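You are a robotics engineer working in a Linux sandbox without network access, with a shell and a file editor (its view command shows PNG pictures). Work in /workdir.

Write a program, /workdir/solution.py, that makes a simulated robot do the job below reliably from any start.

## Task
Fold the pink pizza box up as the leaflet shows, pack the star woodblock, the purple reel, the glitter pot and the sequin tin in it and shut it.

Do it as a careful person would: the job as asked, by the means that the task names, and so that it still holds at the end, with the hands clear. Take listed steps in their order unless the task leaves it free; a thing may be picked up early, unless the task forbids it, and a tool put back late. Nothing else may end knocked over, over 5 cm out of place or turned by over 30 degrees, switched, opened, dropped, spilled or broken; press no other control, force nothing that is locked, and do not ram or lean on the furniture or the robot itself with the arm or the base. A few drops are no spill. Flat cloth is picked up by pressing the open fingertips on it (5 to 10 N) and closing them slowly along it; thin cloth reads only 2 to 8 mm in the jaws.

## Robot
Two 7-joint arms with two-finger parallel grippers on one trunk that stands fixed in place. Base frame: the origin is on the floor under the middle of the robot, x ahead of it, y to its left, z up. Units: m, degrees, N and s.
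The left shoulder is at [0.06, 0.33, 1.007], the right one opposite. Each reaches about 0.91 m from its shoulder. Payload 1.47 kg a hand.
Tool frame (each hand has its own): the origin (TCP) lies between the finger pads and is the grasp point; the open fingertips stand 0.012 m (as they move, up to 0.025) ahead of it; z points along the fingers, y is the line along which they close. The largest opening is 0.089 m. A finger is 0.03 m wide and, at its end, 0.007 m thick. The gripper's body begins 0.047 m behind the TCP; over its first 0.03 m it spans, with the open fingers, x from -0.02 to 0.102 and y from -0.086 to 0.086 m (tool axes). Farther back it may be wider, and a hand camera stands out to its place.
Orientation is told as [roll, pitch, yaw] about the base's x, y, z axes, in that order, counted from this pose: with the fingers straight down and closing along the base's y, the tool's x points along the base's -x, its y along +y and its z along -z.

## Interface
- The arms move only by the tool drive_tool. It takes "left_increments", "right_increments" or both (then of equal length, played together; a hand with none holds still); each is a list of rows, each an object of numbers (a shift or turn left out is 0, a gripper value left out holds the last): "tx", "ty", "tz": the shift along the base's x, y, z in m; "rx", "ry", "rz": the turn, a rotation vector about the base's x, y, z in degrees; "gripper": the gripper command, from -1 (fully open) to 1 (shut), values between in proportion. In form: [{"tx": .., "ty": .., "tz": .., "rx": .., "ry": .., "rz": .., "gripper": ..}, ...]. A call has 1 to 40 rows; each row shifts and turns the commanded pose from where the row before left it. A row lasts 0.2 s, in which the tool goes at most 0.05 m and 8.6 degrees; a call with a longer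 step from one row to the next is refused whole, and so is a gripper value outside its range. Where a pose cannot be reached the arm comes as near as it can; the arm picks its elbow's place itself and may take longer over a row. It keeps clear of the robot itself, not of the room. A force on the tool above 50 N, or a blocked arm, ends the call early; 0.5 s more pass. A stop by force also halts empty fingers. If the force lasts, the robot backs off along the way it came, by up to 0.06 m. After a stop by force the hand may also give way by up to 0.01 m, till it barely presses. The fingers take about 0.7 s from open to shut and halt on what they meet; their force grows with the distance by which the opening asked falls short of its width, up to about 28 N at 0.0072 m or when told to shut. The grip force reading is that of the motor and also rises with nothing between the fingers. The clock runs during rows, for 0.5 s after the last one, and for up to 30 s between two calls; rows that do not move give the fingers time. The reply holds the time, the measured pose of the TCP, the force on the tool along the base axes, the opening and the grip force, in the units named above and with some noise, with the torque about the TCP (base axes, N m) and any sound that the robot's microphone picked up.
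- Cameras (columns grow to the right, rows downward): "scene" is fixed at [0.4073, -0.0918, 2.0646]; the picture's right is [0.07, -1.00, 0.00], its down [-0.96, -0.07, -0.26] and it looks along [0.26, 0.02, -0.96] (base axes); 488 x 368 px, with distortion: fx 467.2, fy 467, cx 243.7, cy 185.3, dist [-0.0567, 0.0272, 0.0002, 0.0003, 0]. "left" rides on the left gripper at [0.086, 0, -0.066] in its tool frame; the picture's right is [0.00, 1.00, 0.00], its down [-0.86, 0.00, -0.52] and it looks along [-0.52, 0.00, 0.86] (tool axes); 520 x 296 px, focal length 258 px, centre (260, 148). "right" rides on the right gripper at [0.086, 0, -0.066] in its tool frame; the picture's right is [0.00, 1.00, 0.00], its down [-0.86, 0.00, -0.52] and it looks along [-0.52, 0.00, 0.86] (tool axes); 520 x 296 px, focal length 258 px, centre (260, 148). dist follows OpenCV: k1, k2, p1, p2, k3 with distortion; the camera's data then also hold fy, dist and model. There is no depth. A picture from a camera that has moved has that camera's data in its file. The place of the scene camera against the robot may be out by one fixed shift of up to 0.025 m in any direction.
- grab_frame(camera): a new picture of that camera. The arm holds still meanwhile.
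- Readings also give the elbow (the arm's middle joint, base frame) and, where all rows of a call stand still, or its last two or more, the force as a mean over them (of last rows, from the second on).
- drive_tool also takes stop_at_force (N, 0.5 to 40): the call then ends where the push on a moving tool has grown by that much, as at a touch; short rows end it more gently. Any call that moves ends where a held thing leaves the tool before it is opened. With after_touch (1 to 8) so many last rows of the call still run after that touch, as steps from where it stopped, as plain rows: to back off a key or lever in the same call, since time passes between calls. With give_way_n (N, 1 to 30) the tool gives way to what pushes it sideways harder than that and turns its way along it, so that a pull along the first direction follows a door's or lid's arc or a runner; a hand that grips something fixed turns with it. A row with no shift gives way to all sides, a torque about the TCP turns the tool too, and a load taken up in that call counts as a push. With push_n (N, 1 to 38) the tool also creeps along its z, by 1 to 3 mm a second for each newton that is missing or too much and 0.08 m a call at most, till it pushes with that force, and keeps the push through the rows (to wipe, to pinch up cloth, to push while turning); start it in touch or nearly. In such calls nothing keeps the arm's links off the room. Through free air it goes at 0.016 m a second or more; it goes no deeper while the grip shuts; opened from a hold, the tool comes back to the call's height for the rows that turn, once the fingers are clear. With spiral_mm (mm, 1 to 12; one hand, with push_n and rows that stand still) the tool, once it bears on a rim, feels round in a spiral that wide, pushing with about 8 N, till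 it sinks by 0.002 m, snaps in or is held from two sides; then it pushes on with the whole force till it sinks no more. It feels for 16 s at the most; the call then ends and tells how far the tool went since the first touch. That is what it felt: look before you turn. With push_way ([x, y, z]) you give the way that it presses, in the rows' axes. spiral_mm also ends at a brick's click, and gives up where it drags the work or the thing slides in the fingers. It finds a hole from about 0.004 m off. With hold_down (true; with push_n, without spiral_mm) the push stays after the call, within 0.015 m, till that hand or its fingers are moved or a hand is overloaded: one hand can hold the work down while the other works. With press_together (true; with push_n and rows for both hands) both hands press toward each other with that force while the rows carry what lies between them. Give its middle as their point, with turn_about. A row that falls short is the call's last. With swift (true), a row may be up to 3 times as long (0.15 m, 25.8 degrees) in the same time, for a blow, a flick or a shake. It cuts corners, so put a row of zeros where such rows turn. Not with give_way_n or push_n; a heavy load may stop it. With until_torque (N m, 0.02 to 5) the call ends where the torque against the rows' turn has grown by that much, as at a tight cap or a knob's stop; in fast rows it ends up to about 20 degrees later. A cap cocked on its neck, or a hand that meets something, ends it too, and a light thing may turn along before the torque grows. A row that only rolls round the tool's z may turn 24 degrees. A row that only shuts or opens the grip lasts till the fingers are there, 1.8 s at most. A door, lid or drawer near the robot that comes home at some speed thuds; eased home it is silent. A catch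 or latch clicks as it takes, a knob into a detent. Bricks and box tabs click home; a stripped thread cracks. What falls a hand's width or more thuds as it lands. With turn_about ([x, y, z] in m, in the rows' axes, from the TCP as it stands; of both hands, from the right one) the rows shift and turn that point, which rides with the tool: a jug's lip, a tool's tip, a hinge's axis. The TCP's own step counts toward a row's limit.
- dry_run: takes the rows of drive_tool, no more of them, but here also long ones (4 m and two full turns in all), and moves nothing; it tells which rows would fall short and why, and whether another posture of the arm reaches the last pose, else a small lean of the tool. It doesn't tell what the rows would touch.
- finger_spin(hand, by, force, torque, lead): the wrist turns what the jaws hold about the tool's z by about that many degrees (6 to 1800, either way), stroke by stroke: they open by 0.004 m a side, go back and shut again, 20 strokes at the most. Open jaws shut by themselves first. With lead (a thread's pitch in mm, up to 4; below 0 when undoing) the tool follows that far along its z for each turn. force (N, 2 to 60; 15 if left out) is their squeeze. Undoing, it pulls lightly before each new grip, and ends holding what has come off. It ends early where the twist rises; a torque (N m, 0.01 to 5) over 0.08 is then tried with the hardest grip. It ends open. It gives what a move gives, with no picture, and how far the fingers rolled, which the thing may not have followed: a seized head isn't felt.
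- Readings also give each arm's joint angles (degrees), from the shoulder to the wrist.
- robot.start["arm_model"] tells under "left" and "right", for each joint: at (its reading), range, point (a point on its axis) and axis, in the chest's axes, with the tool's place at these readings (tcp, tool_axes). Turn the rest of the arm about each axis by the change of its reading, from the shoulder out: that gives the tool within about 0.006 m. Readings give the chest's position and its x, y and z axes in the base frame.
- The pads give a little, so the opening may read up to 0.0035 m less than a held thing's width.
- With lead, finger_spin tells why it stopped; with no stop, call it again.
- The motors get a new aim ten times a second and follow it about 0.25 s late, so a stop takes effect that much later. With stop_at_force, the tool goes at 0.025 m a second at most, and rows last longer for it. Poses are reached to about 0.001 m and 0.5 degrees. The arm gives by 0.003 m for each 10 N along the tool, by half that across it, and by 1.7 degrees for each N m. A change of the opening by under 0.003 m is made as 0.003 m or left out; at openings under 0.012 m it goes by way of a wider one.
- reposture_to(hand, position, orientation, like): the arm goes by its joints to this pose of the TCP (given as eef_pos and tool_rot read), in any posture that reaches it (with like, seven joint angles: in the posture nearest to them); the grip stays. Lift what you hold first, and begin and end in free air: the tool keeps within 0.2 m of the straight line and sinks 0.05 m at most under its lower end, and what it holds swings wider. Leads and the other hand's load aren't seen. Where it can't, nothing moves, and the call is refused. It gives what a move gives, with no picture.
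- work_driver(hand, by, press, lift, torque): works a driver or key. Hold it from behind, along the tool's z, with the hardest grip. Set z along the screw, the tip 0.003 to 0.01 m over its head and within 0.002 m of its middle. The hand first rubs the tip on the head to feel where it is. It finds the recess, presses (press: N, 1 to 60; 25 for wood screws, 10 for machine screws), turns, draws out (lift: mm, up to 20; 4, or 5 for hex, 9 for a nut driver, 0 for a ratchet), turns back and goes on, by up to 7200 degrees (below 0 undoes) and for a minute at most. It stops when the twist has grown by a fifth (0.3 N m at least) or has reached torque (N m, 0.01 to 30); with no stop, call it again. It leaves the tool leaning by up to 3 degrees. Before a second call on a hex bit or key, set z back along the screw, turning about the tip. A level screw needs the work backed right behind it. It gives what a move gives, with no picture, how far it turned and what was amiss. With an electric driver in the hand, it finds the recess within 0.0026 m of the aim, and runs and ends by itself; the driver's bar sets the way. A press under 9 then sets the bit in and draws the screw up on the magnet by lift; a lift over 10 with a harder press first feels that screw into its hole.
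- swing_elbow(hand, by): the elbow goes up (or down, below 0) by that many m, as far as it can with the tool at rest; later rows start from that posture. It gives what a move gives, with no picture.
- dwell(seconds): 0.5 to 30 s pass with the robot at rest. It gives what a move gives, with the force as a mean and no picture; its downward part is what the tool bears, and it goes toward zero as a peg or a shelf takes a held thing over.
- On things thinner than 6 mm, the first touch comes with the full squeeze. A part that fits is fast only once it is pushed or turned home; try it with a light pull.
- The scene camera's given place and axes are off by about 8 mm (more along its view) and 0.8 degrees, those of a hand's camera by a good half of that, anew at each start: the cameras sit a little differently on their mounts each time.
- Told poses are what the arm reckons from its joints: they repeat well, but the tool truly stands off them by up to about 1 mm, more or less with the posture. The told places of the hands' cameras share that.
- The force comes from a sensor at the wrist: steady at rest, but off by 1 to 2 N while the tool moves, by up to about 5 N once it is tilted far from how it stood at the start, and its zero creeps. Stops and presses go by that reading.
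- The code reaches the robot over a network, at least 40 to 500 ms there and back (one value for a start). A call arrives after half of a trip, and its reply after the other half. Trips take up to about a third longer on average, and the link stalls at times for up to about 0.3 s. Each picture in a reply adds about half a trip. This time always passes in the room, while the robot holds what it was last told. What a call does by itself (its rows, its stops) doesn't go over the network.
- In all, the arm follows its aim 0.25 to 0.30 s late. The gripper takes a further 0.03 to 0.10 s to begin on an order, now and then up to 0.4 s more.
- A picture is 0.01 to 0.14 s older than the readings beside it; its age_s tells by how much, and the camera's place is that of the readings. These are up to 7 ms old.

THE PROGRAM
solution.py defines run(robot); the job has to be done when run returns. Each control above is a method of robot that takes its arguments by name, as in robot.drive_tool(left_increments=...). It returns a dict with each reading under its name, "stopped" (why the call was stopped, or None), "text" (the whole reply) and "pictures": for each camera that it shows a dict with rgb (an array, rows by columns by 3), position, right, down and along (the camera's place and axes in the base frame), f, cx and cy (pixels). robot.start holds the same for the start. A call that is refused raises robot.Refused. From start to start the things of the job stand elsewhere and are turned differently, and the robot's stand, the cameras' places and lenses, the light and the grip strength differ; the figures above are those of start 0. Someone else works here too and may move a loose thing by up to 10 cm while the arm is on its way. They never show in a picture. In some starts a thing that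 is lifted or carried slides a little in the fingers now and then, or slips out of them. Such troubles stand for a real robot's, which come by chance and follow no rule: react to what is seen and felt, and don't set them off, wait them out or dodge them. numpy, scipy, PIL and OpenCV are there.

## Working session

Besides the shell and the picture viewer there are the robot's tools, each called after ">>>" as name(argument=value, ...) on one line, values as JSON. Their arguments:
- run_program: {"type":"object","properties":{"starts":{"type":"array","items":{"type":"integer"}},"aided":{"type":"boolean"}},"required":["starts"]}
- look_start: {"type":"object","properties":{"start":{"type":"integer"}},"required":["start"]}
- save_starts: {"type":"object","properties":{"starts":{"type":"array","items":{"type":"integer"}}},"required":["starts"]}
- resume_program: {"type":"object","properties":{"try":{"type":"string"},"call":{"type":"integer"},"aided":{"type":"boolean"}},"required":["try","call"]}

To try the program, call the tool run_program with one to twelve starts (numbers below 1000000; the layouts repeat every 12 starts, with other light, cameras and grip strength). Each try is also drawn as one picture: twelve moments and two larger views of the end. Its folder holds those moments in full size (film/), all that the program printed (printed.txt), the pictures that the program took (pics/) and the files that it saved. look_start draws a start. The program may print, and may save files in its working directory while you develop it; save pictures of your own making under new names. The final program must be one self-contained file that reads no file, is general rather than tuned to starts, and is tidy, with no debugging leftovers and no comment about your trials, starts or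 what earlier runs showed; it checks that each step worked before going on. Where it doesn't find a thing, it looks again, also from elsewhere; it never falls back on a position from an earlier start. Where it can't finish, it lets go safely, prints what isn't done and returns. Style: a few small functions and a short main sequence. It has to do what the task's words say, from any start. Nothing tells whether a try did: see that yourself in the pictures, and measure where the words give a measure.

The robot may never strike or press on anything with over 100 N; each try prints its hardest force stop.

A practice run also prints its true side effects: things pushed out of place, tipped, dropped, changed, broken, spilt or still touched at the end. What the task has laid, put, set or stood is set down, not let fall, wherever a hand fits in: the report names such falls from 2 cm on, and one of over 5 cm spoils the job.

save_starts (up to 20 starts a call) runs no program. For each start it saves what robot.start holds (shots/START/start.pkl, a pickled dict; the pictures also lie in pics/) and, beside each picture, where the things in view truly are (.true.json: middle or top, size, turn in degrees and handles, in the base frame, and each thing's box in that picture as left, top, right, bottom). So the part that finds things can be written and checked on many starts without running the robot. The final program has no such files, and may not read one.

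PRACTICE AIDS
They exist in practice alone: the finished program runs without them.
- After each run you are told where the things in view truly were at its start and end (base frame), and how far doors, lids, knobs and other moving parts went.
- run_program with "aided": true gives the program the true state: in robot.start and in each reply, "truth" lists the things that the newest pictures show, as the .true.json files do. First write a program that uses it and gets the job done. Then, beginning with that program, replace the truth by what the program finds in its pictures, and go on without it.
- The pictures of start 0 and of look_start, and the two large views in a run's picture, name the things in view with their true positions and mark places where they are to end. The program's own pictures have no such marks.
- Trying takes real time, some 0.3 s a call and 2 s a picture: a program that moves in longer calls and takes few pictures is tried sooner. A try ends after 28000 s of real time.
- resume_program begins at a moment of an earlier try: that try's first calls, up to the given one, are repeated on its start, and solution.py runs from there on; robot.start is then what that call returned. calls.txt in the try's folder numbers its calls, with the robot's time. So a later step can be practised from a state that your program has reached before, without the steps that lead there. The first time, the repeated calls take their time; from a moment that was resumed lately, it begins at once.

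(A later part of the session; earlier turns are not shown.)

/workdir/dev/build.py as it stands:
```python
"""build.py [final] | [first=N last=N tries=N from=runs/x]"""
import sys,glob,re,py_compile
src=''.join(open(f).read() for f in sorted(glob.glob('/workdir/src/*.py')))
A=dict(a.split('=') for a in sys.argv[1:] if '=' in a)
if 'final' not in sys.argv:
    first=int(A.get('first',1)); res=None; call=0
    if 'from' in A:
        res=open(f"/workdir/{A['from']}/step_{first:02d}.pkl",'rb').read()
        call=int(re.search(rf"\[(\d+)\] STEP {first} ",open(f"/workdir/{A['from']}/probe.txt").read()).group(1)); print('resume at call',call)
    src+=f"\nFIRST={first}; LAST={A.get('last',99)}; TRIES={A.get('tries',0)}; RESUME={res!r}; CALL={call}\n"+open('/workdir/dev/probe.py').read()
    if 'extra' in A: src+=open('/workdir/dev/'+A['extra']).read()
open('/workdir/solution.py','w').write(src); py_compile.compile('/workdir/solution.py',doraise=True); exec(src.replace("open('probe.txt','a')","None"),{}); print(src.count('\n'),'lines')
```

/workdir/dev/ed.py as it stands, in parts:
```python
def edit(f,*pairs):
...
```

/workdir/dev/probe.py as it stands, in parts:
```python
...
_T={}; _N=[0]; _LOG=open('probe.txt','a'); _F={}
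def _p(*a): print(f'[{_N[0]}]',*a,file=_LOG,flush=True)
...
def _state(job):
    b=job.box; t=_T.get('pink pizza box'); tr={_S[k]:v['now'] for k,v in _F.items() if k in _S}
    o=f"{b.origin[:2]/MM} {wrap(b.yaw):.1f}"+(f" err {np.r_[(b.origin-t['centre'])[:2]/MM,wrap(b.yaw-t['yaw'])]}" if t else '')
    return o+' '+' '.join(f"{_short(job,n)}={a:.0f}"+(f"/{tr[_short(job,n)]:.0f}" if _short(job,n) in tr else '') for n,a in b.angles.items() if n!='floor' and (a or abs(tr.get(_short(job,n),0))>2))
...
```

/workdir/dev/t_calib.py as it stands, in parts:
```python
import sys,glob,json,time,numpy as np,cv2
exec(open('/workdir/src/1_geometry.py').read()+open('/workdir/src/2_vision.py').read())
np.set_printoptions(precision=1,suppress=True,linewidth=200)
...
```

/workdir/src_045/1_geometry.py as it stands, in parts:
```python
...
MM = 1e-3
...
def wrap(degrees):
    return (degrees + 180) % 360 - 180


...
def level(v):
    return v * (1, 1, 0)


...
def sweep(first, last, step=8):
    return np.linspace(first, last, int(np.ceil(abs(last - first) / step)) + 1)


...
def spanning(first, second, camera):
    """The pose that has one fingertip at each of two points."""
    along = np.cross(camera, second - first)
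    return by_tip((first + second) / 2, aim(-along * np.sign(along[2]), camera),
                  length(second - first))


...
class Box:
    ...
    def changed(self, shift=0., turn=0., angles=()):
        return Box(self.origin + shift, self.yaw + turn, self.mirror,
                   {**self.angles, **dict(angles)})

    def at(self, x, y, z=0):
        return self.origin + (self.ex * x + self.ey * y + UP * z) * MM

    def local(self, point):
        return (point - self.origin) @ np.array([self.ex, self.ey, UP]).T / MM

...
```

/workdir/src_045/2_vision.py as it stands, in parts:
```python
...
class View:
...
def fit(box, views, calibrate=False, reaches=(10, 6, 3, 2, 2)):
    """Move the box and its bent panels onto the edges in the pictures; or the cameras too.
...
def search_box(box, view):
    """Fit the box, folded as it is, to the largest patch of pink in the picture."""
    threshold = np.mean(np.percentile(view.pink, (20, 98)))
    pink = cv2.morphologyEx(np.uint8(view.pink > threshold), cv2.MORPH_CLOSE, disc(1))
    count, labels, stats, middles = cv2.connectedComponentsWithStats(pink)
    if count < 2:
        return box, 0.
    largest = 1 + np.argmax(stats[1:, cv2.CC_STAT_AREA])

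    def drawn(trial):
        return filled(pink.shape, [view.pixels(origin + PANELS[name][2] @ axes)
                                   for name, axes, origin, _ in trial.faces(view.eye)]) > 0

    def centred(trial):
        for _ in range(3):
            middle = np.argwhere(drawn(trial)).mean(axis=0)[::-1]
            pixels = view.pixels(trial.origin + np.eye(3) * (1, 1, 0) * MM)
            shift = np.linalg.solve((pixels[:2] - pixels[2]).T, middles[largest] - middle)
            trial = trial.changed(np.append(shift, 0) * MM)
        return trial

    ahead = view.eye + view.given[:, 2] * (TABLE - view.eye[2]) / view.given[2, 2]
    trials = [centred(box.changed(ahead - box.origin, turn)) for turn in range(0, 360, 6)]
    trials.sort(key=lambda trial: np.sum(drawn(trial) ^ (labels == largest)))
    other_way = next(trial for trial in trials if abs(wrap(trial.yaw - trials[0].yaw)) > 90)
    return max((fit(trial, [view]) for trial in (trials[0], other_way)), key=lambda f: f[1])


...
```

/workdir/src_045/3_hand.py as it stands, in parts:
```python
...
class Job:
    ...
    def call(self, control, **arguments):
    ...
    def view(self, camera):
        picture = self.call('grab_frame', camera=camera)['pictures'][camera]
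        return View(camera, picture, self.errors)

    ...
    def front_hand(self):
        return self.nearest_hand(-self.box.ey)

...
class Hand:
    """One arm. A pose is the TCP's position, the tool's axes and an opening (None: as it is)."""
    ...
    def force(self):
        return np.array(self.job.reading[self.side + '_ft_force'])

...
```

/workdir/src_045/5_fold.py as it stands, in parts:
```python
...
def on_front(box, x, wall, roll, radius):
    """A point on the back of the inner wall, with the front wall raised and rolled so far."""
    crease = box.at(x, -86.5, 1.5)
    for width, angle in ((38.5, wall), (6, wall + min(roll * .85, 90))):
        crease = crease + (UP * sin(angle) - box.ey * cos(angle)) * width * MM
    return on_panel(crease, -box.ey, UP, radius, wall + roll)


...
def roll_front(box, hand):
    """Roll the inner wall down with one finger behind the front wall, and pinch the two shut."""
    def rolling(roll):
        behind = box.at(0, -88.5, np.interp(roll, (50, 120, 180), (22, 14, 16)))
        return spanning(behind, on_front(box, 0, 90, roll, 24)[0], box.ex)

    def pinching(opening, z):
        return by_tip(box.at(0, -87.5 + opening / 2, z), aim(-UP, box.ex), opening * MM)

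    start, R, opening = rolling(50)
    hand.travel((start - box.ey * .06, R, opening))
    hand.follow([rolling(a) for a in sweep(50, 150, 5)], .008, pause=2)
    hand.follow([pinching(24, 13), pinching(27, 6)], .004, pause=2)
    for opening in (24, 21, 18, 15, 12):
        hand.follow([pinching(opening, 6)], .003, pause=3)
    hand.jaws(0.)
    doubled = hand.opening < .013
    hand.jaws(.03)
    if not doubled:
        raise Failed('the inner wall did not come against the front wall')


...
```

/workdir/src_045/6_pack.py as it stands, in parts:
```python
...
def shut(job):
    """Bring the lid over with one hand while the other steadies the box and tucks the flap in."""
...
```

View /workdir/a.png

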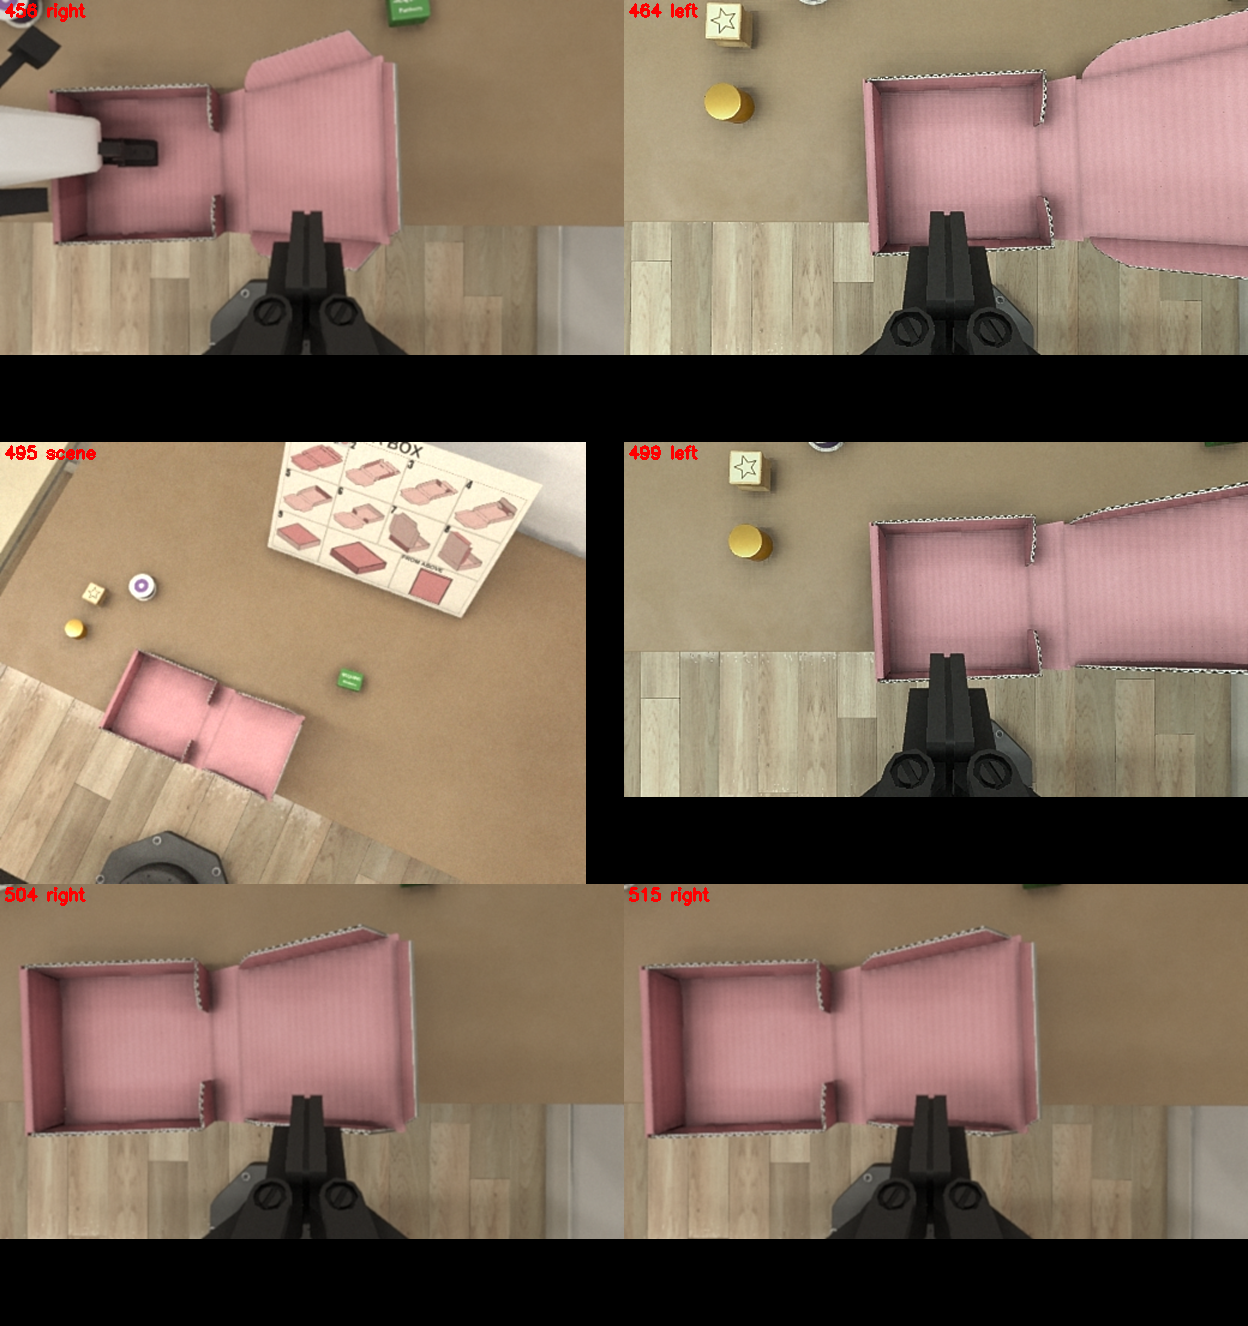

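```bash
cd /workdir; cat dev/ed.py; cat > /tmp/e1.py <<'EOF'
import sys; sys.path.insert(0,'/workdir/dev')
from ed import edit
edit('src/2_vision.py',
("""    trials = [centred(box.changed(ahead - box.origin, turn)) for turn in range(0, 360, 6)]
    trials.sort(key=lambda trial: np.sum(drawn(trial) ^ (labels == largest)))
    other_way = next(trial for trial in trials if abs(wrap(trial.yaw - trials[0].yaw)) > 90)
    return max((fit(trial, [view]) for trial in (trials[0], other_way)), key=lambda f: f[1])
""",
"""    turns = sweep(-30, 30, 6) if box.angles['front wall'] else range(0, 360, 6)
    trials = [centred(box.changed(ahead - box.origin, turn)) for turn in turns]
    trials.sort(key=lambda trial: np.sum(drawn(trial) ^ (labels == largest)))
    other_way = [trial for trial in trials if abs(wrap(trial.yaw - trials[0].yaw)) > 90]
    return max((fit(trial, [view]) for trial in trials[:1] + other_way[:1]), key=lambda f: f[1])
"""),
('''    """Fit the box, folded as it is, to the largest patch of pink in the picture."""''',
'''    """Fit the box, folded as it is, to the largest patch of pink in the picture.

    Once folded, its two ends look alike, so it is taken to have turned by little.
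    """'''))
edit('src/5_fold.py',
('''    """Roll the inner wall down with one finger behind the front wall, and pinch the two shut."""
    def rolling(roll):
        behind = box.at(0, -88.5, np.interp(roll, (50, 120, 180), (22, 14, 16)))
        return spanning(behind, on_front(box, 0, 90, roll, 24)[0], box.ex)
''',
'''    """Roll the inner wall down with one finger behind the front wall, and pinch the two shut.

    The finger strokes toward the free edge, which bends the outer of the two creases first.
    """
    def rolling(roll):
        behind = box.at(0, -88.5, np.interp(roll, (50, 120, 180), (22, 14, 16)))
        radius = np.interp(roll, (50, 150), (16, 30))
        return spanning(behind, on_front(box, 0, 90, roll, radius)[0], box.ex)
'''))
EOF
python3 /tmp/e1.py
cat > dev/x_lock3.py <<'EOF'

_drive=Hand.drive
def _d(self,rows,**k):
    r=_drive(self,rows,**k)
    if _STEP[0]==11 and self is self.job.front_hand:
        b=self.job.box; tr={n:round(_F[n]['now']) for n in ('front wall','wall top','inner wall') if n in _F}
        _p('    drv tip',b.local(self.tip),'open',self.opening,'F',np.array([self.force@b.ex,self.force@b.ey,self.force[2]]),list(tr.values()))
    return r
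Hand.drive=_d
_roll=roll_front
def roll_front(box,hand):
    job=hand.job; t=_T['pink pizza box']
    job.box=box.changed(level(np.array(t['centre'])-box.origin)+(.0005,.001,0)+box.ey*DY*MM); _p('set',_state(job))
    _roll(job.box,hand)
_lock=lock_front
def lock_front(job):
    job.call('dwell',seconds=.5); job.view(job.front_hand.side)
    _lock(job)
def pack_box(job): pass
EOF
(cat dev/x_lock3.py; echo "DY=4") > dev/x_tmp.py
python3 dev/build.py first=11 last=11 tries=1 from=runs/046_start22 extra=x_tmp.py
```

```text
def edit(f,*pairs):
    p='/workdir/src/'+f; s=open(p).read()
    for a,b in pairs:
        if isinstance(a,tuple):
            i=s.index(a[0]); j=s.index(a[1],i) if a[1] else len(s); s=s[:i]+b+s[j:]
        else:
            assert s.count(a)==1,(f,a,s.count(a)); s=s.replace(a,b)
    open(p,'w').write(s)
resume at call 217
1493 linesTraceback (most recent call last):
  File "/tmp/e1.py", line 3, in <module>
    edit('src/2_vision.py',
    ~~~~^^^^^^^^^^^^^^^^^^^
    ("""    trials = [centred(box.changed(ahead - box.origin, turn)) for turn in range(0, 360, 6)]
    ^^^^^^^^^^^^^^^^^^^^^^^^^^^^^^^^^^^^^^^^^^^^^^^^^^^^^^^^^^^^^^^^^^^^^^^^^^^^^^^^^^^^^^^^^^^^^^
    ...<13 lines>...
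        Once folded, its two ends look alike, so it is taken to have turned by little.
        ^^^^^^^^^^^^^^^^^^^^^^^^^^^^^^^^^^^^^^^^^^^^^^^^^^^^^^^^^^^^^^^^^^^^^^^^^^^^^^
        """'''))
        ^^^^^^^^
  File "/workdir/dev/ed.py", line 2, in edit
    p='/workdir/src/'+f; s=open(p).read()
                           ~~~~^^^
FileNotFoundError: [Errno 2] No such file or directory: '/workdir/src/src/2_vision.py'
```

>>> resume_program(try="045_start22", call=213, aided=true)

```text
start 22: the program ran to its end; ended at 506 s after 35 calls; force stops 0; side effects: none; picture: runs/048_start22/film.png
truly, at the start (base frame, m): pink pizza box middle [0.655, 0.031, 0.741], turned 169.0 degrees; star woodblock middle [0.769, 0.324, 0.752], turned -120.0 degrees; pink pizza box inside top [0.655, 0.029, 0.743], turned 169.0 degrees; purple reel middle [0.611, 0.269, 0.75], turned 140.0 degrees; glitter pot middle [0.691, 0.261, 0.752], turned -27.0 degrees; sequin tin middle [0.825, -0.307, 0.75], turned -12.0 degrees; pink pizza box right lid wing middle [0.526, -0.157, 0.741], turned to 0.0 degrees (shut 90.0, open 0.0); pink pizza box right front ear middle [0.577, 0.155, 0.741], turned to 0.0 degrees (shut 90.0, open 0.0); pink pizza box right back ear middle [0.537, -0.053, 0.741], turned to 0.0 degrees (shut 90.0, open 0.0); pink pizza box lid middle [0.616, -0.172, 0.741], turned to 0.0 degrees (shut 90.0, open 0.0); pink pizza box lid flap middle [0.598, -0.266, 0.741], turned to 0.0 degrees (shut 90.0, open 0.0); pink pizza box right side middle [0.556, 0.05, 0.741], turned to 0.0 degrees (shut 90.0, open 0.0); pink pizza box inner wall middle [0.683, 0.179, 0.741], turned to 0.0 degrees (shut 90.0, open 0.0); pink pizza box wall top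 middle [0.679, 0.157, 0.741], turned to 0.0 degrees (shut 90.0, open 0.0); pink pizza box back wall middle [0.635, -0.073, 0.741], turned to -0.0 degrees (shut 90.0, open 0.0); pink pizza box front wall middle [0.675, 0.135, 0.741], turned to -0.0 degrees (shut 90.0, open 0.0)
truly, at the end (base frame, m): pink pizza box middle [0.512, -0.065, 0.742], turned -3.0 degrees; star woodblock middle [0.769, 0.324, 0.752], turned -120.0 degrees; pink pizza box inside top [0.512, -0.063, 0.743], turned -3.0 degrees; purple reel middle [0.571, 0.352, 0.75], turned 149.0 degrees; glitter pot middle [0.691, 0.261, 0.752], turned -27.0 degrees; sequin tin middle [0.825, -0.307, 0.75], turned -12.0 degrees; pink pizza box lid flap middle [0.526, 0.237, 0.742], turned to 0.0 degrees (shut 90.0, open 0.0); pink pizza box left front ear middle [0.449, -0.148, 0.762], turned to 84.9 degrees (shut 90.0, open 0.0); pink pizza box wall top middle [0.507, -0.176, 0.774], turned to 39.5 degrees (shut 90.0, open 0.0); pink pizza box left lid wing middle [0.431, 0.148, 0.742], turned to 0.0 degrees (shut 90.0, open 0.0); pink pizza box inner wall middle [0.508, -0.159, 0.785], turned to 67.3 degrees (shut 90.0, open 0.0); pink pizza box front wall middle [0.508, -0.164, 0.756], turned to 49.8 degrees (shut 90.0, open 0.0); pink pizza box lid middle [0.522, 0.141, 0.741], turned to 0.0 degrees (shut 90.0, open 0.0); pink pizza box right front ear middle [0.568, -0.153, 0.763], turned to 85.5 degrees (shut 90.0, open 0.0); pink pizza box left side middle [0.429, -0.061, 0.761], turned to 85.4 degrees (shut 90.0, open 0.0)
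truly, parts that move: pink pizza box right lid wing turns from 90 (shut) to 0 (open) degrees: 0 at the start, 0 to 0 on the way, 0 at the end; pink pizza box right front ear turns from 90 (shut) to 0 (open) degrees: 0 at the start, 0 to 94.3 on the way, 85.5 at the end; pink pizza box right back ear turns from 90 (shut) to 0 (open) degrees: 0 at the start, -0.4 to 0 on the way, -0.4 at the end; pink pizza box lid turns from 90 (shut) to 0 (open) degrees: 0 at the start, 0 to 0 on the way, 0 at the end; pink pizza box lid flap turns from 90 (shut) to 0 (open) degrees: 0 at the start, 0 to 0 on the way, 0 at the end; pink pizza box right side turns from 90 (shut) to 0 (open) degrees: 0 at the start, 0 to 90 on the way, 84.3 at the end; pink pizza box inner wall turns from 90 (shut) to 0 (open) degrees: 0 at the start, 0 to 120.5 on the way, 67.3 at the end; pink pizza box wall top turns from 90 (shut) to 0 (open) degrees: 0 at the start, 0 to 70.9 on the way, 39.5 at the end
locking the front wall: the tabs did not click into their slots
Not done: locking the front wall, and what comes after it.
```

```bash
cd /workdir; cut -c1-200 runs/048_start22/probe.txt | head -22
```

```text
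[217] STEP 11 locking the front wall [] t=444
[219] set [518.7 -65. ] -2.5 err [ 0.7  5.  -0.5] fw=51/51 top=46/36 in=0/8 Ls=87/84 Lfe=91/85 Lbe=-9/-8 Rs=88/84 Rfe=87/86 Rbe=-14/-0
[220]     drv tip [   0.  -135.7   56.4] open 0.0454 F [-1.1  1.2  0.4] [51, 36, 8]
[221]     drv tip [  -0.2 -136.9   40.8] open 0.0454 F [-1.   1.4  0.2] [51, 36, 8]
[222]     drv tip [  1.4 -80.8  21. ] open 0.0238 F [-1.6 -4.5  5.9] [91, 71, 70]
[223]     drv tip [ -0.2 -75.5   6.5] open 0.0349 F [-0.6 -7.2  6.6] [89, 35, 92]
[224]     drv tip [ -0.3 -76.8   5.1] open 0.0324 F [-1.2 -8.9  6.5] [89, 25, 106]
[225]     drv tip [ -0.2 -79.5   4.5] open 0.0252 F [ -0.5 -11.3   2.8] [89, 45, 105]
[226]     drv tip [ -0.2 -80.2   4.3] open 0.0212 F [ -0.8 -13.3   2. ] [90, 48, 110]
[227]     drv tip [ -0.6 -81.    4.4] open 0.0191 F [  0.2 -13.1  -1.6] [90, 50, 112]
[228]     drv tip [ -0.6 -81.3   4.5] open 0.0158 F [ -0.5 -14.1  -3.7] [90, 53, 115]
[229]     drv tip [ -0.4 -83.7   4.4] open 0.0094 F [ -0.7 -15.5  -3.1] [91, 59, 120]
[230]     drv tip [ -1.  -82.5   5.1] open 0.031 F [-1.3  2.3  0.8] [88, 57, 102]
[231]     drv tip [  2.  -74.   65.1] open 0.0 F [-0.7  0.5 -0.2] [52, 40, 67]
[232]     drv tip [  1.4 -84.8  51.8] open 0.0 F [-0.7  0.3  0.1] [52, 40, 67]
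[233]     drv tip [  0.8 -84.7  44.2] open 0.0 F [-1.1  0.4  1.7] [51, 43, 77]
[234]     drv tip [  1.2 -82.3  41.2] open 0.0 F [-4.5  2.  11.9] [53, 43, 81]
[235]     drv tip [  1.6 -85.   47.1] open 0.0 F [-0.1 -0.2  0.4] [51, 42, 72]
[236]     drv tip [  1.  -84.8 107.4] open 0.0 F [-0.2  0.2  0.4] [51, 40, 67]
[237]     drv tip [-44.1 -85.8  52.1] open 0.0 F [-0.4  0.1  0.1] [51, 40, 67]
[238]     drv tip [-43.4 -85.3  44.4] open 0.0 F [-0.1  0.2  0.8] [50, 43, 76]
[239]     drv tip [-43.4 -82.3  40.1] open 0.0 F [-5.8  1.3 15.8] [54, 44, 82]
```

```bash
cd /workdir; sed -i "s#edit('src/#edit('#" /tmp/e1.py; python3 /tmp/e1.py && python3 dev/build.py first=11 last=11 tries=1 from=runs/046_start22 extra=x_tmp.py
```

```text
resume at call 217
1501 lines
```

>>> resume_program(try="045_start22", call=213, aided=true)

```text
start 22: the program ran to its end; ended at 506 s after 35 calls; force stops 0; side effects: none; picture: runs/049_start22/film.png
truly, at the start (base frame, m): pink pizza box middle [0.655, 0.031, 0.741], turned 169.0 degrees; star woodblock middle [0.769, 0.324, 0.752], turned -120.0 degrees; pink pizza box inside top [0.655, 0.029, 0.743], turned 169.0 degrees; purple reel middle [0.611, 0.269, 0.75], turned 140.0 degrees; glitter pot middle [0.691, 0.261, 0.752], turned -27.0 degrees; sequin tin middle [0.825, -0.307, 0.75], turned -12.0 degrees; pink pizza box right lid wing middle [0.526, -0.157, 0.741], turned to 0.0 degrees (shut 90.0, open 0.0); pink pizza box right front ear middle [0.577, 0.155, 0.741], turned to 0.0 degrees (shut 90.0, open 0.0); pink pizza box right back ear middle [0.537, -0.053, 0.741], turned to 0.0 degrees (shut 90.0, open 0.0); pink pizza box lid middle [0.616, -0.172, 0.741], turned to 0.0 degrees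 (shut 90.0, open 0.0); pink pizza box lid flap middle [0.598, -0.266, 0.741], turned to 0.0 degrees (shut 90.0, open 0.0); pink pizza box right side middle [0.556, 0.05, 0.741], turned to 0.0 degrees (shut 90.0, open 0.0); pink pizza box inner wall middle [0.683, 0.179, 0.741], turned to 0.0 degrees (shut 90.0, open 0.0); pink pizza box wall top middle [0.679, 0.157, 0.741], turned to 0.0 degrees (shut 90.0, open 0.0); pink pizza box back wall middle [0.635, -0.073, 0.741], turned to -0.0 degrees (shut 90.0, open 0.0); pink pizza box front wall middle [0.675, 0.135, 0.741], turned to -0.0 degrees (shut 90.0, open 0.0)
truly, at the end (base frame, m): pink pizza box middle [0.512, -0.065, 0.742], turned -3.0 degrees; star woodblock middle [0.769, 0.324, 0.752], turned -120.0 degrees; pink pizza box inside top [0.512, -0.063, 0.743], turned -3.0 degrees; purple reel middle [0.571, 0.352, 0.75], turned 149.0 degrees; glitter pot middle [0.691, 0.261, 0.752], turned -27.0 degrees; sequin tin middle [0.825, -0.307, 0.75], turned -12.0 degrees; pink pizza box lid flap middle [0.526, 0.237, 0.742], turned to 0.0 degrees (shut 90.0, open 0.0); pink pizza box left front ear middle [0.449, -0.147, 0.762], turned to 84.9 degrees (shut 90.0, open 0.0); pink pizza box wall top middle [0.507, -0.176, 0.774], turned to 36.6 degrees (shut 90.0, open 0.0); pink pizza box left lid wing middle [0.431, 0.148, 0.742], turned to 0.0 degrees (shut 90.0, open 0.0); pink pizza box inner wall middle [0.508, -0.159, 0.785], turned to 69.0 degrees (shut 90.0, open 0.0); pink pizza box front wall middle [0.508, -0.164, 0.756], turned to 49.8 degrees (shut 90.0, open 0.0); pink pizza box lid middle [0.522, 0.141, 0.741], turned to 0.0 degrees (shut 90.0, open 0.0); pink pizza box right front ear middle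 [0.568, -0.153, 0.763], turned to 85.5 degrees (shut 90.0, open 0.0); pink pizza box left side middle [0.429, -0.061, 0.761], turned to 85.4 degrees (shut 90.0, open 0.0)
truly, parts that move: pink pizza box right lid wing turns from 90 (shut) to 0 (open) degrees: 0 at the start, 0 to 0 on the way, 0 at the end; pink pizza box right front ear turns from 90 (shut) to 0 (open) degrees: 0 at the start, 0 to 93.8 on the way, 85.5 at the end; pink pizza box right back ear turns from 90 (shut) to 0 (open) degrees: 0 at the start, -0.4 to 0 on the way, -0.4 at the end; pink pizza box lid turns from 90 (shut) to 0 (open) degrees: 0 at the start, 0 to 0 on the way, 0 at the end; pink pizza box lid flap turns from 90 (shut) to 0 (open) degrees: 0 at the start, 0 to 0 on the way, 0 at the end; pink pizza box right side turns from 90 (shut) to 0 (open) degrees: 0 at the start, 0 to 88.8 on the way, 84.3 at the end; pink pizza box inner wall turns from 90 (shut) to 0 (open) degrees: 0 at the start, 0 to 120.8 on the way, 69 at the end; pink pizza box wall top turns from 90 (shut) to 0 (open) degrees: 0 at the start, 0 to 59.6 on the way, 36.6 at the end
locking the front wall: the tabs did not click into their slots
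Not done: locking the front wall, and what comes after it.
```

```bash
cd /workdir; cut -c1-200 runs/049_start22/probe.txt | head -20
```

```text
[217] STEP 11 locking the front wall [] t=444
[219] set [518.7 -65. ] -2.5 err [ 0.7  5.  -0.5] fw=51/51 top=46/36 in=0/8 Ls=87/84 Lfe=91/85 Lbe=-9/-8 Rs=88/84 Rfe=87/86 Rbe=-14/-0
[220]     drv tip [   0.1 -138.9   54. ] open 0.0382 F [-1.3  1.2  0.1] [51, 36, 8]
[221]     drv tip [   0.3 -139.9   38.3] open 0.0382 F [-1.2  1.2  0.6] [51, 36, 8]
[222]     drv tip [  2.  -79.4  18.2] open 0.0259 F [ 0.4 -6.2  5.1] [91, 60, 84]
[223]     drv tip [ -0.8 -75.8   6. ] open 0.0338 F [-0.1 -8.5  7.6] [89, 37, 93]
[224]     drv tip [ -0.8 -76.8   5. ] open 0.0317 F [ -2.1 -10.3   5.5] [89, 27, 106]
[225]     drv tip [ -0.6 -79.1   4.5] open 0.0252 F [ -3.8 -13.4   4.6] [90, 41, 109]
[226]     drv tip [ -0.5 -80.    4.5] open 0.022 F [ -1.9 -13.4   1.6] [90, 45, 112]
[227]     drv tip [  0.  -80.8   4.6] open 0.0184 F [ -3.8 -15.1   1.3] [90, 48, 115]
[228]     drv tip [ -0.3 -81.5   4.5] open 0.0158 F [ -0.1 -13.1  -4.6] [90, 51, 117]
[229]     drv tip [ -0.2 -83.4   4.6] open 0.0094 F [ -0.8 -14.8  -3.8] [91, 58, 121]
[230]     drv tip [ -1.  -82.6   4.8] open 0.0302 F [-1.9  2.6  0.6] [88, 54, 104]
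[231]     drv tip [  3.6 -73.9  65.6] open 0.0 F [-1.   0.3  0.3] [52, 37, 69]
[232]     drv tip [  0.8 -85.7  51.8] open 0.0 F [-0.2  0.2  0.2] [52, 37, 69]
[233]     drv tip [  0.3 -85.5  44.4] open 0.0 F [-0.2  0.1  0.9] [50, 40, 80]
[234]     drv tip [  0.3 -82.2  42.5] open 0.0 F [-4.6  1.  14. ] [54, 40, 81]
[235]     drv tip [  0.9 -85.2  47.6] open 0.0 F [-0.6  0.4  0.4] [50, 39, 75]
[236]     drv tip [  0.3 -85.1 107. ] open 0.0 F [-0.2  0.5  0.2] [50, 37, 69]
[237]     drv tip [-43.9 -85.2  52.3] open 0.0 F [-0.8  0.1  0.5] [50, 37, 70]
```

```bash
cd /workdir; sed -i "s/('front wall','wall top','inner wall') if n in _F/('front wall','wall top','inner wall','left side','right side','left front ear','right front ear') if n in _F/" dev/x_lock3.py
cat >> dev/x_lock3.py <<'EOF'
_follow=Hand.follow
def _fo(self,way,*a,**k):
    if len(way)>15 and SPLIT:
        for i in range(0,len(way),3): r=_follow(self,way[i:i+3],*a,**k); self.job.view(self.side)
        return r
    return _follow(self,way,*a,**k)
Hand.follow=_fo
EOF
(cat dev/x_lock3.py; echo "DY=0; SPLIT=1") > dev/x_tmp.py
python3 dev/build.py first=11 last=11 tries=1 from=runs/046_start22 extra=x_tmp.py
```

```text
resume at call 217
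1508 lines
```

>>> resume_program(try="045_start22", call=213, aided=true)

```text
start 22: the program ran to its end; ended at 502 s after 42 calls; force stops 0; side effects: none; picture: runs/050_start22/film.png
truly, at the start (base frame, m): pink pizza box middle [0.655, 0.031, 0.741], turned 169.0 degrees; star woodblock middle [0.769, 0.324, 0.752], turned -120.0 degrees; pink pizza box inside top [0.655, 0.029, 0.743], turned 169.0 degrees; purple reel middle [0.611, 0.269, 0.75], turned 140.0 degrees; glitter pot middle [0.691, 0.261, 0.752], turned -27.0 degrees; sequin tin middle [0.825, -0.307, 0.75], turned -12.0 degrees; pink pizza box right lid wing middle [0.526, -0.157, 0.741], turned to 0.0 degrees (shut 90.0, open 0.0); pink pizza box right front ear middle [0.577, 0.155, 0.741], turned to 0.0 degrees (shut 90.0, open 0.0); pink pizza box right back ear middle [0.537, -0.053, 0.741], turned to 0.0 degrees (shut 90.0, open 0.0); pink pizza box lid middle [0.616, -0.172, 0.741], turned to 0.0 degrees (shut 90.0, open 0.0); pink pizza box lid flap middle [0.598, -0.266, 0.741], turned to 0.0 degrees (shut 90.0, open 0.0); pink pizza box right side middle [0.556, 0.05, 0.741], turned to 0.0 degrees (shut 90.0, open 0.0); pink pizza box inner wall middle [0.683, 0.179, 0.741], turned to 0.0 degrees (shut 90.0, open 0.0); pink pizza box wall top middle [0.679, 0.157, 0.741], turned to 0.0 degrees (shut 90.0, open 0.0); pink pizza box back wall middle [0.635, -0.073, 0.741], turned to -0.0 degrees (shut 90.0, open 0.0); pink pizza box front wall middle [0.675, 0.135, 0.741], turned to -0.0 degrees (shut 90.0, open 0.0)
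truly, at the end (base frame, m): pink pizza box middle [0.512, -0.066, 0.741], turned -3.0 degrees; star woodblock middle [0.769, 0.324, 0.752], turned -120.0 degrees; pink pizza box inside top [0.512, -0.064, 0.743], turned -3.0 degrees; purple reel middle [0.571, 0.352, 0.75], turned 149.0 degrees; glitter pot middle [0.691, 0.261, 0.752], turned -27.0 degrees; sequin tin middle [0.825, -0.307, 0.75], turned -12.0 degrees; pink pizza box lid flap middle [0.526, 0.236, 0.742], turned to 0.0 degrees (shut 90.0, open 0.0); pink pizza box left front ear middle [0.45, -0.147, 0.761], turned to 89.5 degrees (shut 90.0, open 0.0); pink pizza box left lid wing middle [0.43, 0.147, 0.742], turned to 0.0 degrees (shut 90.0, open 0.0); pink pizza box wall top middle [0.508, -0.15, 0.78], turned to 81.3 degrees (shut 90.0, open 0.0); pink pizza box front wall middle [0.508, -0.153, 0.761], turned to 89.3 degrees (shut 90.0, open 0.0); pink pizza box inner wall middle [0.509, -0.146, 0.762], turned to 97.5 degrees (shut 90.0, open 0.0); pink pizza box lid middle [0.521, 0.14, 0.741], turned to -0.0 degrees (shut 90.0, open 0.0); pink pizza box right front ear middle [0.567, -0.152, 0.761], turned to 89.5 degrees (shut 90.0, open 0.0); pink pizza box left side middle [0.43, -0.062, 0.761], turned to 88.3 degrees (shut 90.0, open 0.0)
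truly, parts that move: pink pizza box right lid wing turns from 90 (shut) to 0 (open) degrees: 0 at the start, 0 to 0 on the way, 0 at the end; pink pizza box right front ear turns from 90 (shut) to 0 (open) degrees: 0 at the start, 0 to 98.9 on the way, 89.5 at the end; pink pizza box right back ear turns from 90 (shut) to 0 (open) degrees: 0 at the start, -0.4 to 0 on the way, -0.4 at the end; pink pizza box lid turns from 90 (shut) to 0 (open) degrees: 0 at the start, 0 to 0 on the way, -0 at the end; pink pizza box lid flap turns from 90 (shut) to 0 (open) degrees: 0 at the start, 0 to 0 on the way, 0 at the end; pink pizza box right side turns from 90 (shut) to 0 (open) degrees: 0 at the start, 0 to 90 on the way, 88.3 at the end; pink pizza box inner wall turns from 90 (shut) to 0 (open) degrees: 0 at the start, 0 to 108.3 on the way, 97.5 at the end; pink pizza box wall top turns from 90 (shut) to 0 (open) degrees: 0 at the start, 0 to 97.8 on the way, 81.3 at the end
The box is folded, packed and shut.
```

```bash
cd /workdir; cut -c1-200 runs/050_start22/probe.txt | head -26
```

```text
[217] STEP 11 locking the front wall [] t=444
[219] set [518.5 -69. ] -2.5 err [ 0.5  1.  -0.5] fw=51/51 top=46/36 in=0/8 Ls=87/84 Lfe=91/85 Lbe=-9/-8 Rs=88/84 Rfe=87/86 Rbe=-14/-0
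[220]     drv tip [   0.5 -139.4   53.5] open 0.0382 F [-0.7  1.1  0.3] [51, 36, 8, 84, 84, 85, 86]
[221]     drv tip [  -0.5 -140.2   38.7] open 0.0382 F [-1.2  1.3  0. ] [51, 36, 8, 84, 84, 85, 86]
[222]     drv tip [  0.9 -78.   38.7] open 0.0385 F [-1.2  0.   2.7] [90, 46, 10, 84, 84, 93, 93]
[224]     drv tip [  0.3 -76.   33.5] open 0.0385 F [ 0.3 -0.6  3.5] [91, 60, 14, 84, 84, 96, 96]
[226]     drv tip [  0.4 -74.9  30.6] open 0.0382 F [-0.9 -2.1  4.6] [91, 68, 19, 85, 85, 98, 98]
[228]     drv tip [  0.5 -72.3  27.6] open 0.0385 F [-0.1 -2.   7.5] [91, 74, 25, 86, 86, 99, 99]
[230]     drv tip [ -0.3 -72.7  19.8] open 0.0356 F [ 0.6 -0.5  4.2] [88, 88, 32, 88, 88, 90, 90]
[232]     drv tip [ -0.5 -73.8  17.5] open 0.0302 F [-0.3 -0.3  2.6] [90, 95, 36, 90, 90, 91, 91]
[234]     drv tip [ -0.4 -76.8  15.1] open 0.0256 F [-0.  -1.3  3. ] [89, 98, 49, 90, 90, 89, 89]
[236]     drv tip [  1.  -75.8   7.4] open 0.0259 F [-0.9 -4.7  8. ] [90, 98, 54, 90, 90, 90, 90]
[237]     drv tip [  0.9 -75.6   6.5] open 0.0259 F [ 0.3 -4.1  7.3] [90, 98, 55, 90, 90, 90, 90]
[238]     drv tip [  0.9 -76.4   6.1] open 0.0245 F [ 2.  -3.6  7. ] [89, 97, 58, 90, 90, 90, 90]
[239]     drv tip [  0.7 -77.2   6.2] open 0.023 F [ 3.7 -2.   5.7] [88, 95, 62, 90, 90, 89, 89]
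[240]     drv tip [  0.5 -77.8   6. ] open 0.0216 F [4.2 0.3 4.3] [89, 89, 70, 89, 89, 89, 89]
[241]     drv tip [  0.4 -80.3   6.2] open 0.0173 F [4.5 2.4 4.9] [89, 77, 90, 88, 88, 90, 90]
[242]     drv tip [  0.2 -83.8   6.3] open 0.0094 F [ 3.5 -1.9  7.3] [90, 72, 108, 88, 88, 90, 90]
[243]     drv tip [ -0.3 -83.7   6.7] open 0.0302 F [-0.6  0.5  0.2] [89, 76, 103, 88, 88, 90, 90]
[244]     drv tip [ -2.8 -80.2  57.3] open 0.0 F [-0.6  0.2  0.2] [89, 77, 102, 88, 88, 90, 90]
[245]     drv tip [  1.4 -81.9  51.8] open 0.0 F [-0.7  0.2  0.6] [89, 77, 102, 88, 88, 90, 90]
[246]    >> heard: click, click
[246]     drv tip [  1.3 -81.3  42.1] open 0.0 F [-0.5  0.1  0.5] [89, 81, 98, 88, 88, 90, 90]
[247]     drv tip [  1.4 -80.5  41.3] open 0.0 F [-5.4 -2.1 14.6] [91, 81, 98, 88, 88, 91, 91]
[248]     drv tip [  1.7 -81.8  46.9] open 0.0 F [-0.4  0.1  0.1] [89, 81, 98, 88, 88, 90, 90]
[249]     drv tip [  0.8 -81.5 106.8] open 0.0 F [-0.6  0.4  0.6] [89, 81, 98, 88, 88, 90, 90]
```

```bash
cd /workdir; sed -i 's/radius = np.interp(roll, (50, 150), (16, 30))/radius = np.interp(roll, (50, 120, 150), (13, 16, 24))/' src/5_fold.py; (cat dev/x_lock3.py; echo "DY=4; SPLIT=1") > dev/x_tmp.py
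python3 dev/build.py first=11 last=11 tries=1 from=runs/046_start22 extra=x_tmp.py
```

```text
resume at call 217
1508 lines
```

>>> resume_program(try="045_start22", call=213, aided=true)

```text
start 22: the program ran to its end; ended at 472 s after 21 calls; force stops 1, the hardest at 64 N; side effects: none; picture: runs/051_start22/film.png
truly, at the start (base frame, m): pink pizza box middle [0.655, 0.031, 0.741], turned 169.0 degrees; star woodblock middle [0.769, 0.324, 0.752], turned -120.0 degrees; pink pizza box inside top [0.655, 0.029, 0.743], turned 169.0 degrees; purple reel middle [0.611, 0.269, 0.75], turned 140.0 degrees; glitter pot middle [0.691, 0.261, 0.752], turned -27.0 degrees; sequin tin middle [0.825, -0.307, 0.75], turned -12.0 degrees; pink pizza box right lid wing middle [0.526, -0.157, 0.741], turned to 0.0 degrees (shut 90.0, open 0.0); pink pizza box right front ear middle [0.577, 0.155, 0.741], turned to 0.0 degrees (shut 90.0, open 0.0); pink pizza box right back ear middle [0.537, -0.053, 0.741], turned to 0.0 degrees (shut 90.0, open 0.0); pink pizza box lid middle [0.616, -0.172, 0.741], turned to 0.0 degrees (shut 90.0, open 0.0); pink pizza box lid flap middle [0.598, -0.266, 0.741], turned to 0.0 degrees (shut 90.0, open 0.0); pink pizza box right side middle [0.556, 0.05, 0.741], turned to 0.0 degrees (shut 90.0, open 0.0); pink pizza box inner wall middle [0.683, 0.179, 0.741], turned to 0.0 degrees (shut 90.0, open 0.0); pink pizza box wall top middle [0.679, 0.157, 0.741], turned to 0.0 degrees (shut 90.0, open 0.0); pink pizza box back wall middle [0.635, -0.073, 0.741], turned to -0.0 degrees (shut 90.0, open 0.0); pink pizza box front wall middle [0.675, 0.135, 0.741], turned to -0.0 degrees (shut 90.0, open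 0.0)
truly, at the end (base frame, m): pink pizza box middle [0.519, -0.064, 0.742], turned -2.0 degrees; star woodblock middle [0.769, 0.324, 0.752], turned -120.0 degrees; pink pizza box inside top [0.519, -0.063, 0.743], turned -2.0 degrees; purple reel middle [0.571, 0.352, 0.75], turned 149.0 degrees; glitter pot middle [0.691, 0.261, 0.752], turned -27.0 degrees; sequin tin middle [0.825, -0.307, 0.75], turned -12.0 degrees; pink pizza box inner wall middle [0.515, -0.17, 0.798], turned to 8.2 degrees (shut 90.0, open 0.0); pink pizza box lid flap middle [0.532, 0.238, 0.742], turned to 0.0 degrees (shut 90.0, open 0.0); pink pizza box left front ear middle [0.455, -0.147, 0.763], turned to 84.9 degrees (shut 90.0, open 0.0); pink pizza box wall top middle [0.514, -0.173, 0.776], turned to 36.8 degrees (shut 90.0, open 0.0); pink pizza box left lid wing middle [0.437, 0.148, 0.742], turned to 0.0 degrees (shut 90.0, open 0.0); pink pizza box front wall middle [0.515, -0.162, 0.757], turned to 54.0 degrees (shut 90.0, open 0.0); pink pizza box lid middle [0.528, 0.142, 0.741], turned to 0.0 degrees (shut 90.0, open 0.0); pink pizza box right front ear middle [0.576, -0.152, 0.763], turned to 85.5 degrees (shut 90.0, open 0.0); pink pizza box left side middle [0.435, -0.061, 0.761], turned to 82.8 degrees (shut 90.0, open 0.0)
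truly, parts that move: pink pizza box right lid wing turns from 90 (shut) to 0 (open) degrees: 0 at the start, 0 to 0 on the way, 0 at the end; pink pizza box right front ear turns from 90 (shut) to 0 (open) degrees: 0 at the start, 0 to 135.3 on the way, 85.5 at the end; pink pizza box right back ear turns from 90 (shut) to 0 (open) degrees: 0 at the start, -0.4 to 0 on the way, -0.4 at the end; pink pizza box lid turns from 90 (shut) to 0 (open) degrees: 0 at the start, 0 to 0 on the way, 0 at the end; pink pizza box lid flap turns from 90 (shut) to 0 (open) degrees: 0 at the start, 0 to 0 on the way, 0 at the end; pink pizza box right side turns from 90 (shut) to 0 (open) degrees: 0 at the start, 0 to 84.1 on the way, 82.8 at the end; pink pizza box inner wall turns from 90 (shut) to 0 (open) degrees: 0 at the start, 0 to 19 on the way, 8.2 at the end; pink pizza box wall top turns from 90 (shut) to 0 (open) degrees: 0 at the start, 0 to 68.2 on the way, 36.8 at the end
locking the front wall: the right hand was stopped: stopped in row 2 (right hand): the force on the tool passed its limit at 64 N (the readings are from after the stop); the commanded pose is now the measured one
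Not done: locking the front wall, and what comes after it.
```

```bash
cd /workdir; cut -c1-200 runs/051_start22/probe.txt | sed -n 5,22p; (cat dev/x_lock3.py; echo "DY=-4; SPLIT=1") > dev/x_tmp.py
python3 dev/build.py first=11 last=11 tries=1 from=runs/046_start22 extra=x_tmp.py
```

```text
[222]     drv tip [  0.5 -83.3  37.1] open 0.0356 F [-2.  -5.6  3.5] [91, 47, 9, 84, 84, 94, 94]
[224]     drv tip [  0.9 -80.7  34.2] open 0.0367 F [ -3.9 -10.3   6.7] [92, 57, 11, 83, 83, 112, 112]
[226]     drv tip [  0.9 -79.1  32.1] open 0.0364 F [ -2.5 -11.3   9. ] [94, 64, 13, 81, 83, 122, 131]
[228]     drv tip [  1.1 -78.   32. ] open 0.0349 F [ -6.1 -16.2  21.3] [94, 66, 15, 81, 82, 124, 135]
[230]     drv tip [  1.4 -76.6  31.9] open 0.0346 F [ -9.2 -18.3  39.6] [94, 66, 19, 82, 82, 125, 132]
[232]    >> stopped in row 2 (right hand): the force on the tool passed its limit at 64 N (the readings are from after the stop); the commanded pose is now the measured one
[232]     drv tip [  3.2 -76.1  33.9] open 0.0281 F [-0.5 -0.2  7.6] [93, 68, 16, 83, 83, 117, 117]
[232] !!!! the right hand was stopped: stopped in row 2 (right hand): the force on the tool passed its limit at 64 N (the readings are from after the stop); the commanded pose is now the measured one 
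[233]     drv tip [  2.8 -76.8 197.3] open 0.0274 F [-0.6  0.6  0.1] [54, 37, 8, 83, 83, 85, 86]
resume at call 217
1508 lines
```

>>> resume_program(try="045_start22", call=213, aided=true)

```text
start 22: the program ran to its end; ended at 501 s after 42 calls; force stops 0; side effects: none; picture: runs/052_start22/film.png
truly, at the start (base frame, m): pink pizza box middle [0.655, 0.031, 0.741], turned 169.0 degrees; star woodblock middle [0.769, 0.324, 0.752], turned -120.0 degrees; pink pizza box inside top [0.655, 0.029, 0.743], turned 169.0 degrees; purple reel middle [0.611, 0.269, 0.75], turned 140.0 degrees; glitter pot middle [0.691, 0.261, 0.752], turned -27.0 degrees; sequin tin middle [0.825, -0.307, 0.75], turned -12.0 degrees; pink pizza box right lid wing middle [0.526, -0.157, 0.741], turned to 0.0 degrees (shut 90.0, open 0.0); pink pizza box right front ear middle [0.577, 0.155, 0.741], turned to 0.0 degrees (shut 90.0, open 0.0); pink pizza box right back ear middle [0.537, -0.053, 0.741], turned to 0.0 degrees (shut 90.0, open 0.0); pink pizza box lid middle [0.616, -0.172, 0.741], turned to 0.0 degrees (shut 90.0, open 0.0); pink pizza box lid flap middle [0.598, -0.266, 0.741], turned to 0.0 degrees (shut 90.0, open 0.0); pink pizza box right side middle [0.556, 0.05, 0.741], turned to 0.0 degrees (shut 90.0, open 0.0); pink pizza box inner wall middle [0.683, 0.179, 0.741], turned to 0.0 degrees (shut 90.0, open 0.0); pink pizza box wall top middle [0.679, 0.157, 0.741], turned to 0.0 degrees (shut 90.0, open 0.0); pink pizza box back wall middle [0.635, -0.073, 0.741], turned to -0.0 degrees (shut 90.0, open 0.0); pink pizza box front wall middle [0.675, 0.135, 0.741], turned to -0.0 degrees (shut 90.0, open 0.0)
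truly, at the end (base frame, m): pink pizza box middle [0.512, -0.067, 0.741], turned -2.0 degrees; star woodblock middle [0.769, 0.324, 0.752], turned -120.0 degrees; pink pizza box inside top [0.512, -0.065, 0.743], turned -2.0 degrees; purple reel middle [0.571, 0.352, 0.75], turned 149.0 degrees; glitter pot middle [0.691, 0.261, 0.752], turned -27.0 degrees; sequin tin middle [0.825, -0.307, 0.75], turned -12.0 degrees; pink pizza box lid flap middle [0.523, 0.235, 0.742], turned to 0.0 degrees (shut 90.0, open 0.0); pink pizza box left front ear middle [0.45, -0.148, 0.761], turned to 89.5 degrees (shut 90.0, open 0.0); pink pizza box left lid wing middle [0.428, 0.145, 0.742], turned to 0.0 degrees (shut 90.0, open 0.0); pink pizza box wall top middle [0.509, -0.15, 0.78], turned to 85.8 degrees (shut 90.0, open 0.0); pink pizza box front wall middle [0.508, -0.154, 0.761], turned to 89.2 degrees (shut 90.0, open 0.0); pink pizza box inner wall middle [0.509, -0.147, 0.761], turned to 93.1 degrees (shut 90.0, open 0.0); pink pizza box lid middle [0.519, 0.139, 0.742], turned to -0.0 degrees (shut 90.0, open 0.0); pink pizza box right front ear middle [0.567, -0.152, 0.761], turned to 89.5 degrees (shut 90.0, open 0.0); pink pizza box left side middle [0.43, -0.064, 0.761], turned to 88.9 degrees (shut 90.0, open 0.0)
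truly, parts that move: pink pizza box right lid wing turns from 90 (shut) to 0 (open) degrees: 0 at the start, 0 to 0 on the way, 0 at the end; pink pizza box right front ear turns from 90 (shut) to 0 (open) degrees: 0 at the start, 0 to 98.8 on the way, 89.5 at the end; pink pizza box right back ear turns from 90 (shut) to 0 (open) degrees: 0 at the start, -0.4 to 0 on the way, -0.4 at the end; pink pizza box lid turns from 90 (shut) to 0 (open) degrees: 0 at the start, 0 to 0 on the way, -0 at the end; pink pizza box lid flap turns from 90 (shut) to 0 (open) degrees: 0 at the start, 0 to 0 on the way, 0 at the end; pink pizza box right side turns from 90 (shut) to 0 (open) degrees: 0 at the start, 0 to 90.5 on the way, 88.7 at the end; pink pizza box inner wall turns from 90 (shut) to 0 (open) degrees: 0 at the start, 0 to 109.1 on the way, 93.1 at the end; pink pizza box wall top turns from 90 (shut) to 0 (open) degrees: 0 at the start, 0 to 98.4 on the way, 85.8 at the end
The box is folded, packed and shut.
```

```bash
cd /workdir; cut -c1-200 runs/052_start22/probe.txt | sed -n 5,24p
```

```text
[222]     drv tip [  0.6 -79.8  36.5] open 0.0353 F [-0.   0.1  2.4] [88, 46, 9, 84, 84, 90, 90]
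[224]     drv tip [  0.7 -78.3  34.3] open 0.0356 F [0.2 0.7 4.4] [90, 55, 11, 84, 84, 93, 93]
[226]     drv tip [  0.6 -77.   31.9] open 0.0338 F [0.7 1.3 6.1] [90, 66, 14, 85, 85, 96, 96]
[228]     drv tip [  0.6 -75.9  28.2] open 0.0324 F [0.5 1.3 8.8] [91, 78, 18, 87, 87, 99, 99]
[230]     drv tip [  0.8 -77.4  23.6] open 0.031 F [1.5 2.2 9. ] [90, 97, 20, 90, 90, 94, 94]
[232]     drv tip [ -0.3 -76.4  22.1] open 0.0277 F [ 0.2  2.2 10.4] [90, 98, 31, 90, 90, 93, 93]
[234]     drv tip [ -1.3 -75.9  15.1] open 0.023 F [0.  4.2 5.2] [90, 98, 54, 90, 90, 91, 91]
[236]     drv tip [ -0.3 -73.8   6.6] open 0.0263 F [-0.1  3.8  5.3] [90, 98, 56, 90, 90, 90, 90]
[237]     drv tip [ -0.3 -73.5   6.4] open 0.0245 F [-0.6  5.9  5.3] [89, 98, 58, 90, 90, 90, 90]
[238]     drv tip [ -0.3 -73.9   6.3] open 0.0238 F [-0.3  9.8  4.4] [88, 97, 60, 90, 90, 89, 89]
[239]     drv tip [ -0.  -75.3   6.4] open 0.0216 F [-0.6 13.6  5.1] [88, 90, 71, 90, 90, 89, 89]
[240]     drv tip [ -0.1 -78.6   6.6] open 0.0187 F [ 0.1 15.6  4.4] [88, 80, 85, 90, 90, 89, 89]
[241]     drv tip [ -0.4 -80.8   6.6] open 0.0148 F [-1.6 16.7  6.2] [89, 73, 98, 89, 89, 89, 89]
[242]     drv tip [ -0.5 -83.9   6.7] open 0.0094 F [-2.4 12.3  6.9] [90, 71, 109, 89, 89, 90, 90]
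[243]     drv tip [ -1.  -83.9   7.1] open 0.0302 F [-0.4  0.4  0.1] [89, 77, 102, 89, 89, 90, 90]
[244]     drv tip [  1.8 -88.3  54.5] open 0.0 F [-0.5  0.3 -0.1] [89, 78, 100, 89, 89, 90, 90]
[245]     drv tip [  1.3 -76.9  52. ] open 0.0 F [-0.4  0.3  0.4] [89, 79, 100, 89, 89, 90, 90]
[246]    >> heard: click, click
[246]     drv tip [  1.2 -77.1  42.3] open 0.0 F [-0.7 -0.   0.5] [89, 81, 98, 89, 88, 90, 90]
[247]     drv tip [  3.3 -76.   39.9] open 0.0 F [-4.  -1.3 15.4] [91, 85, 94, 89, 89, 90, 90]
```

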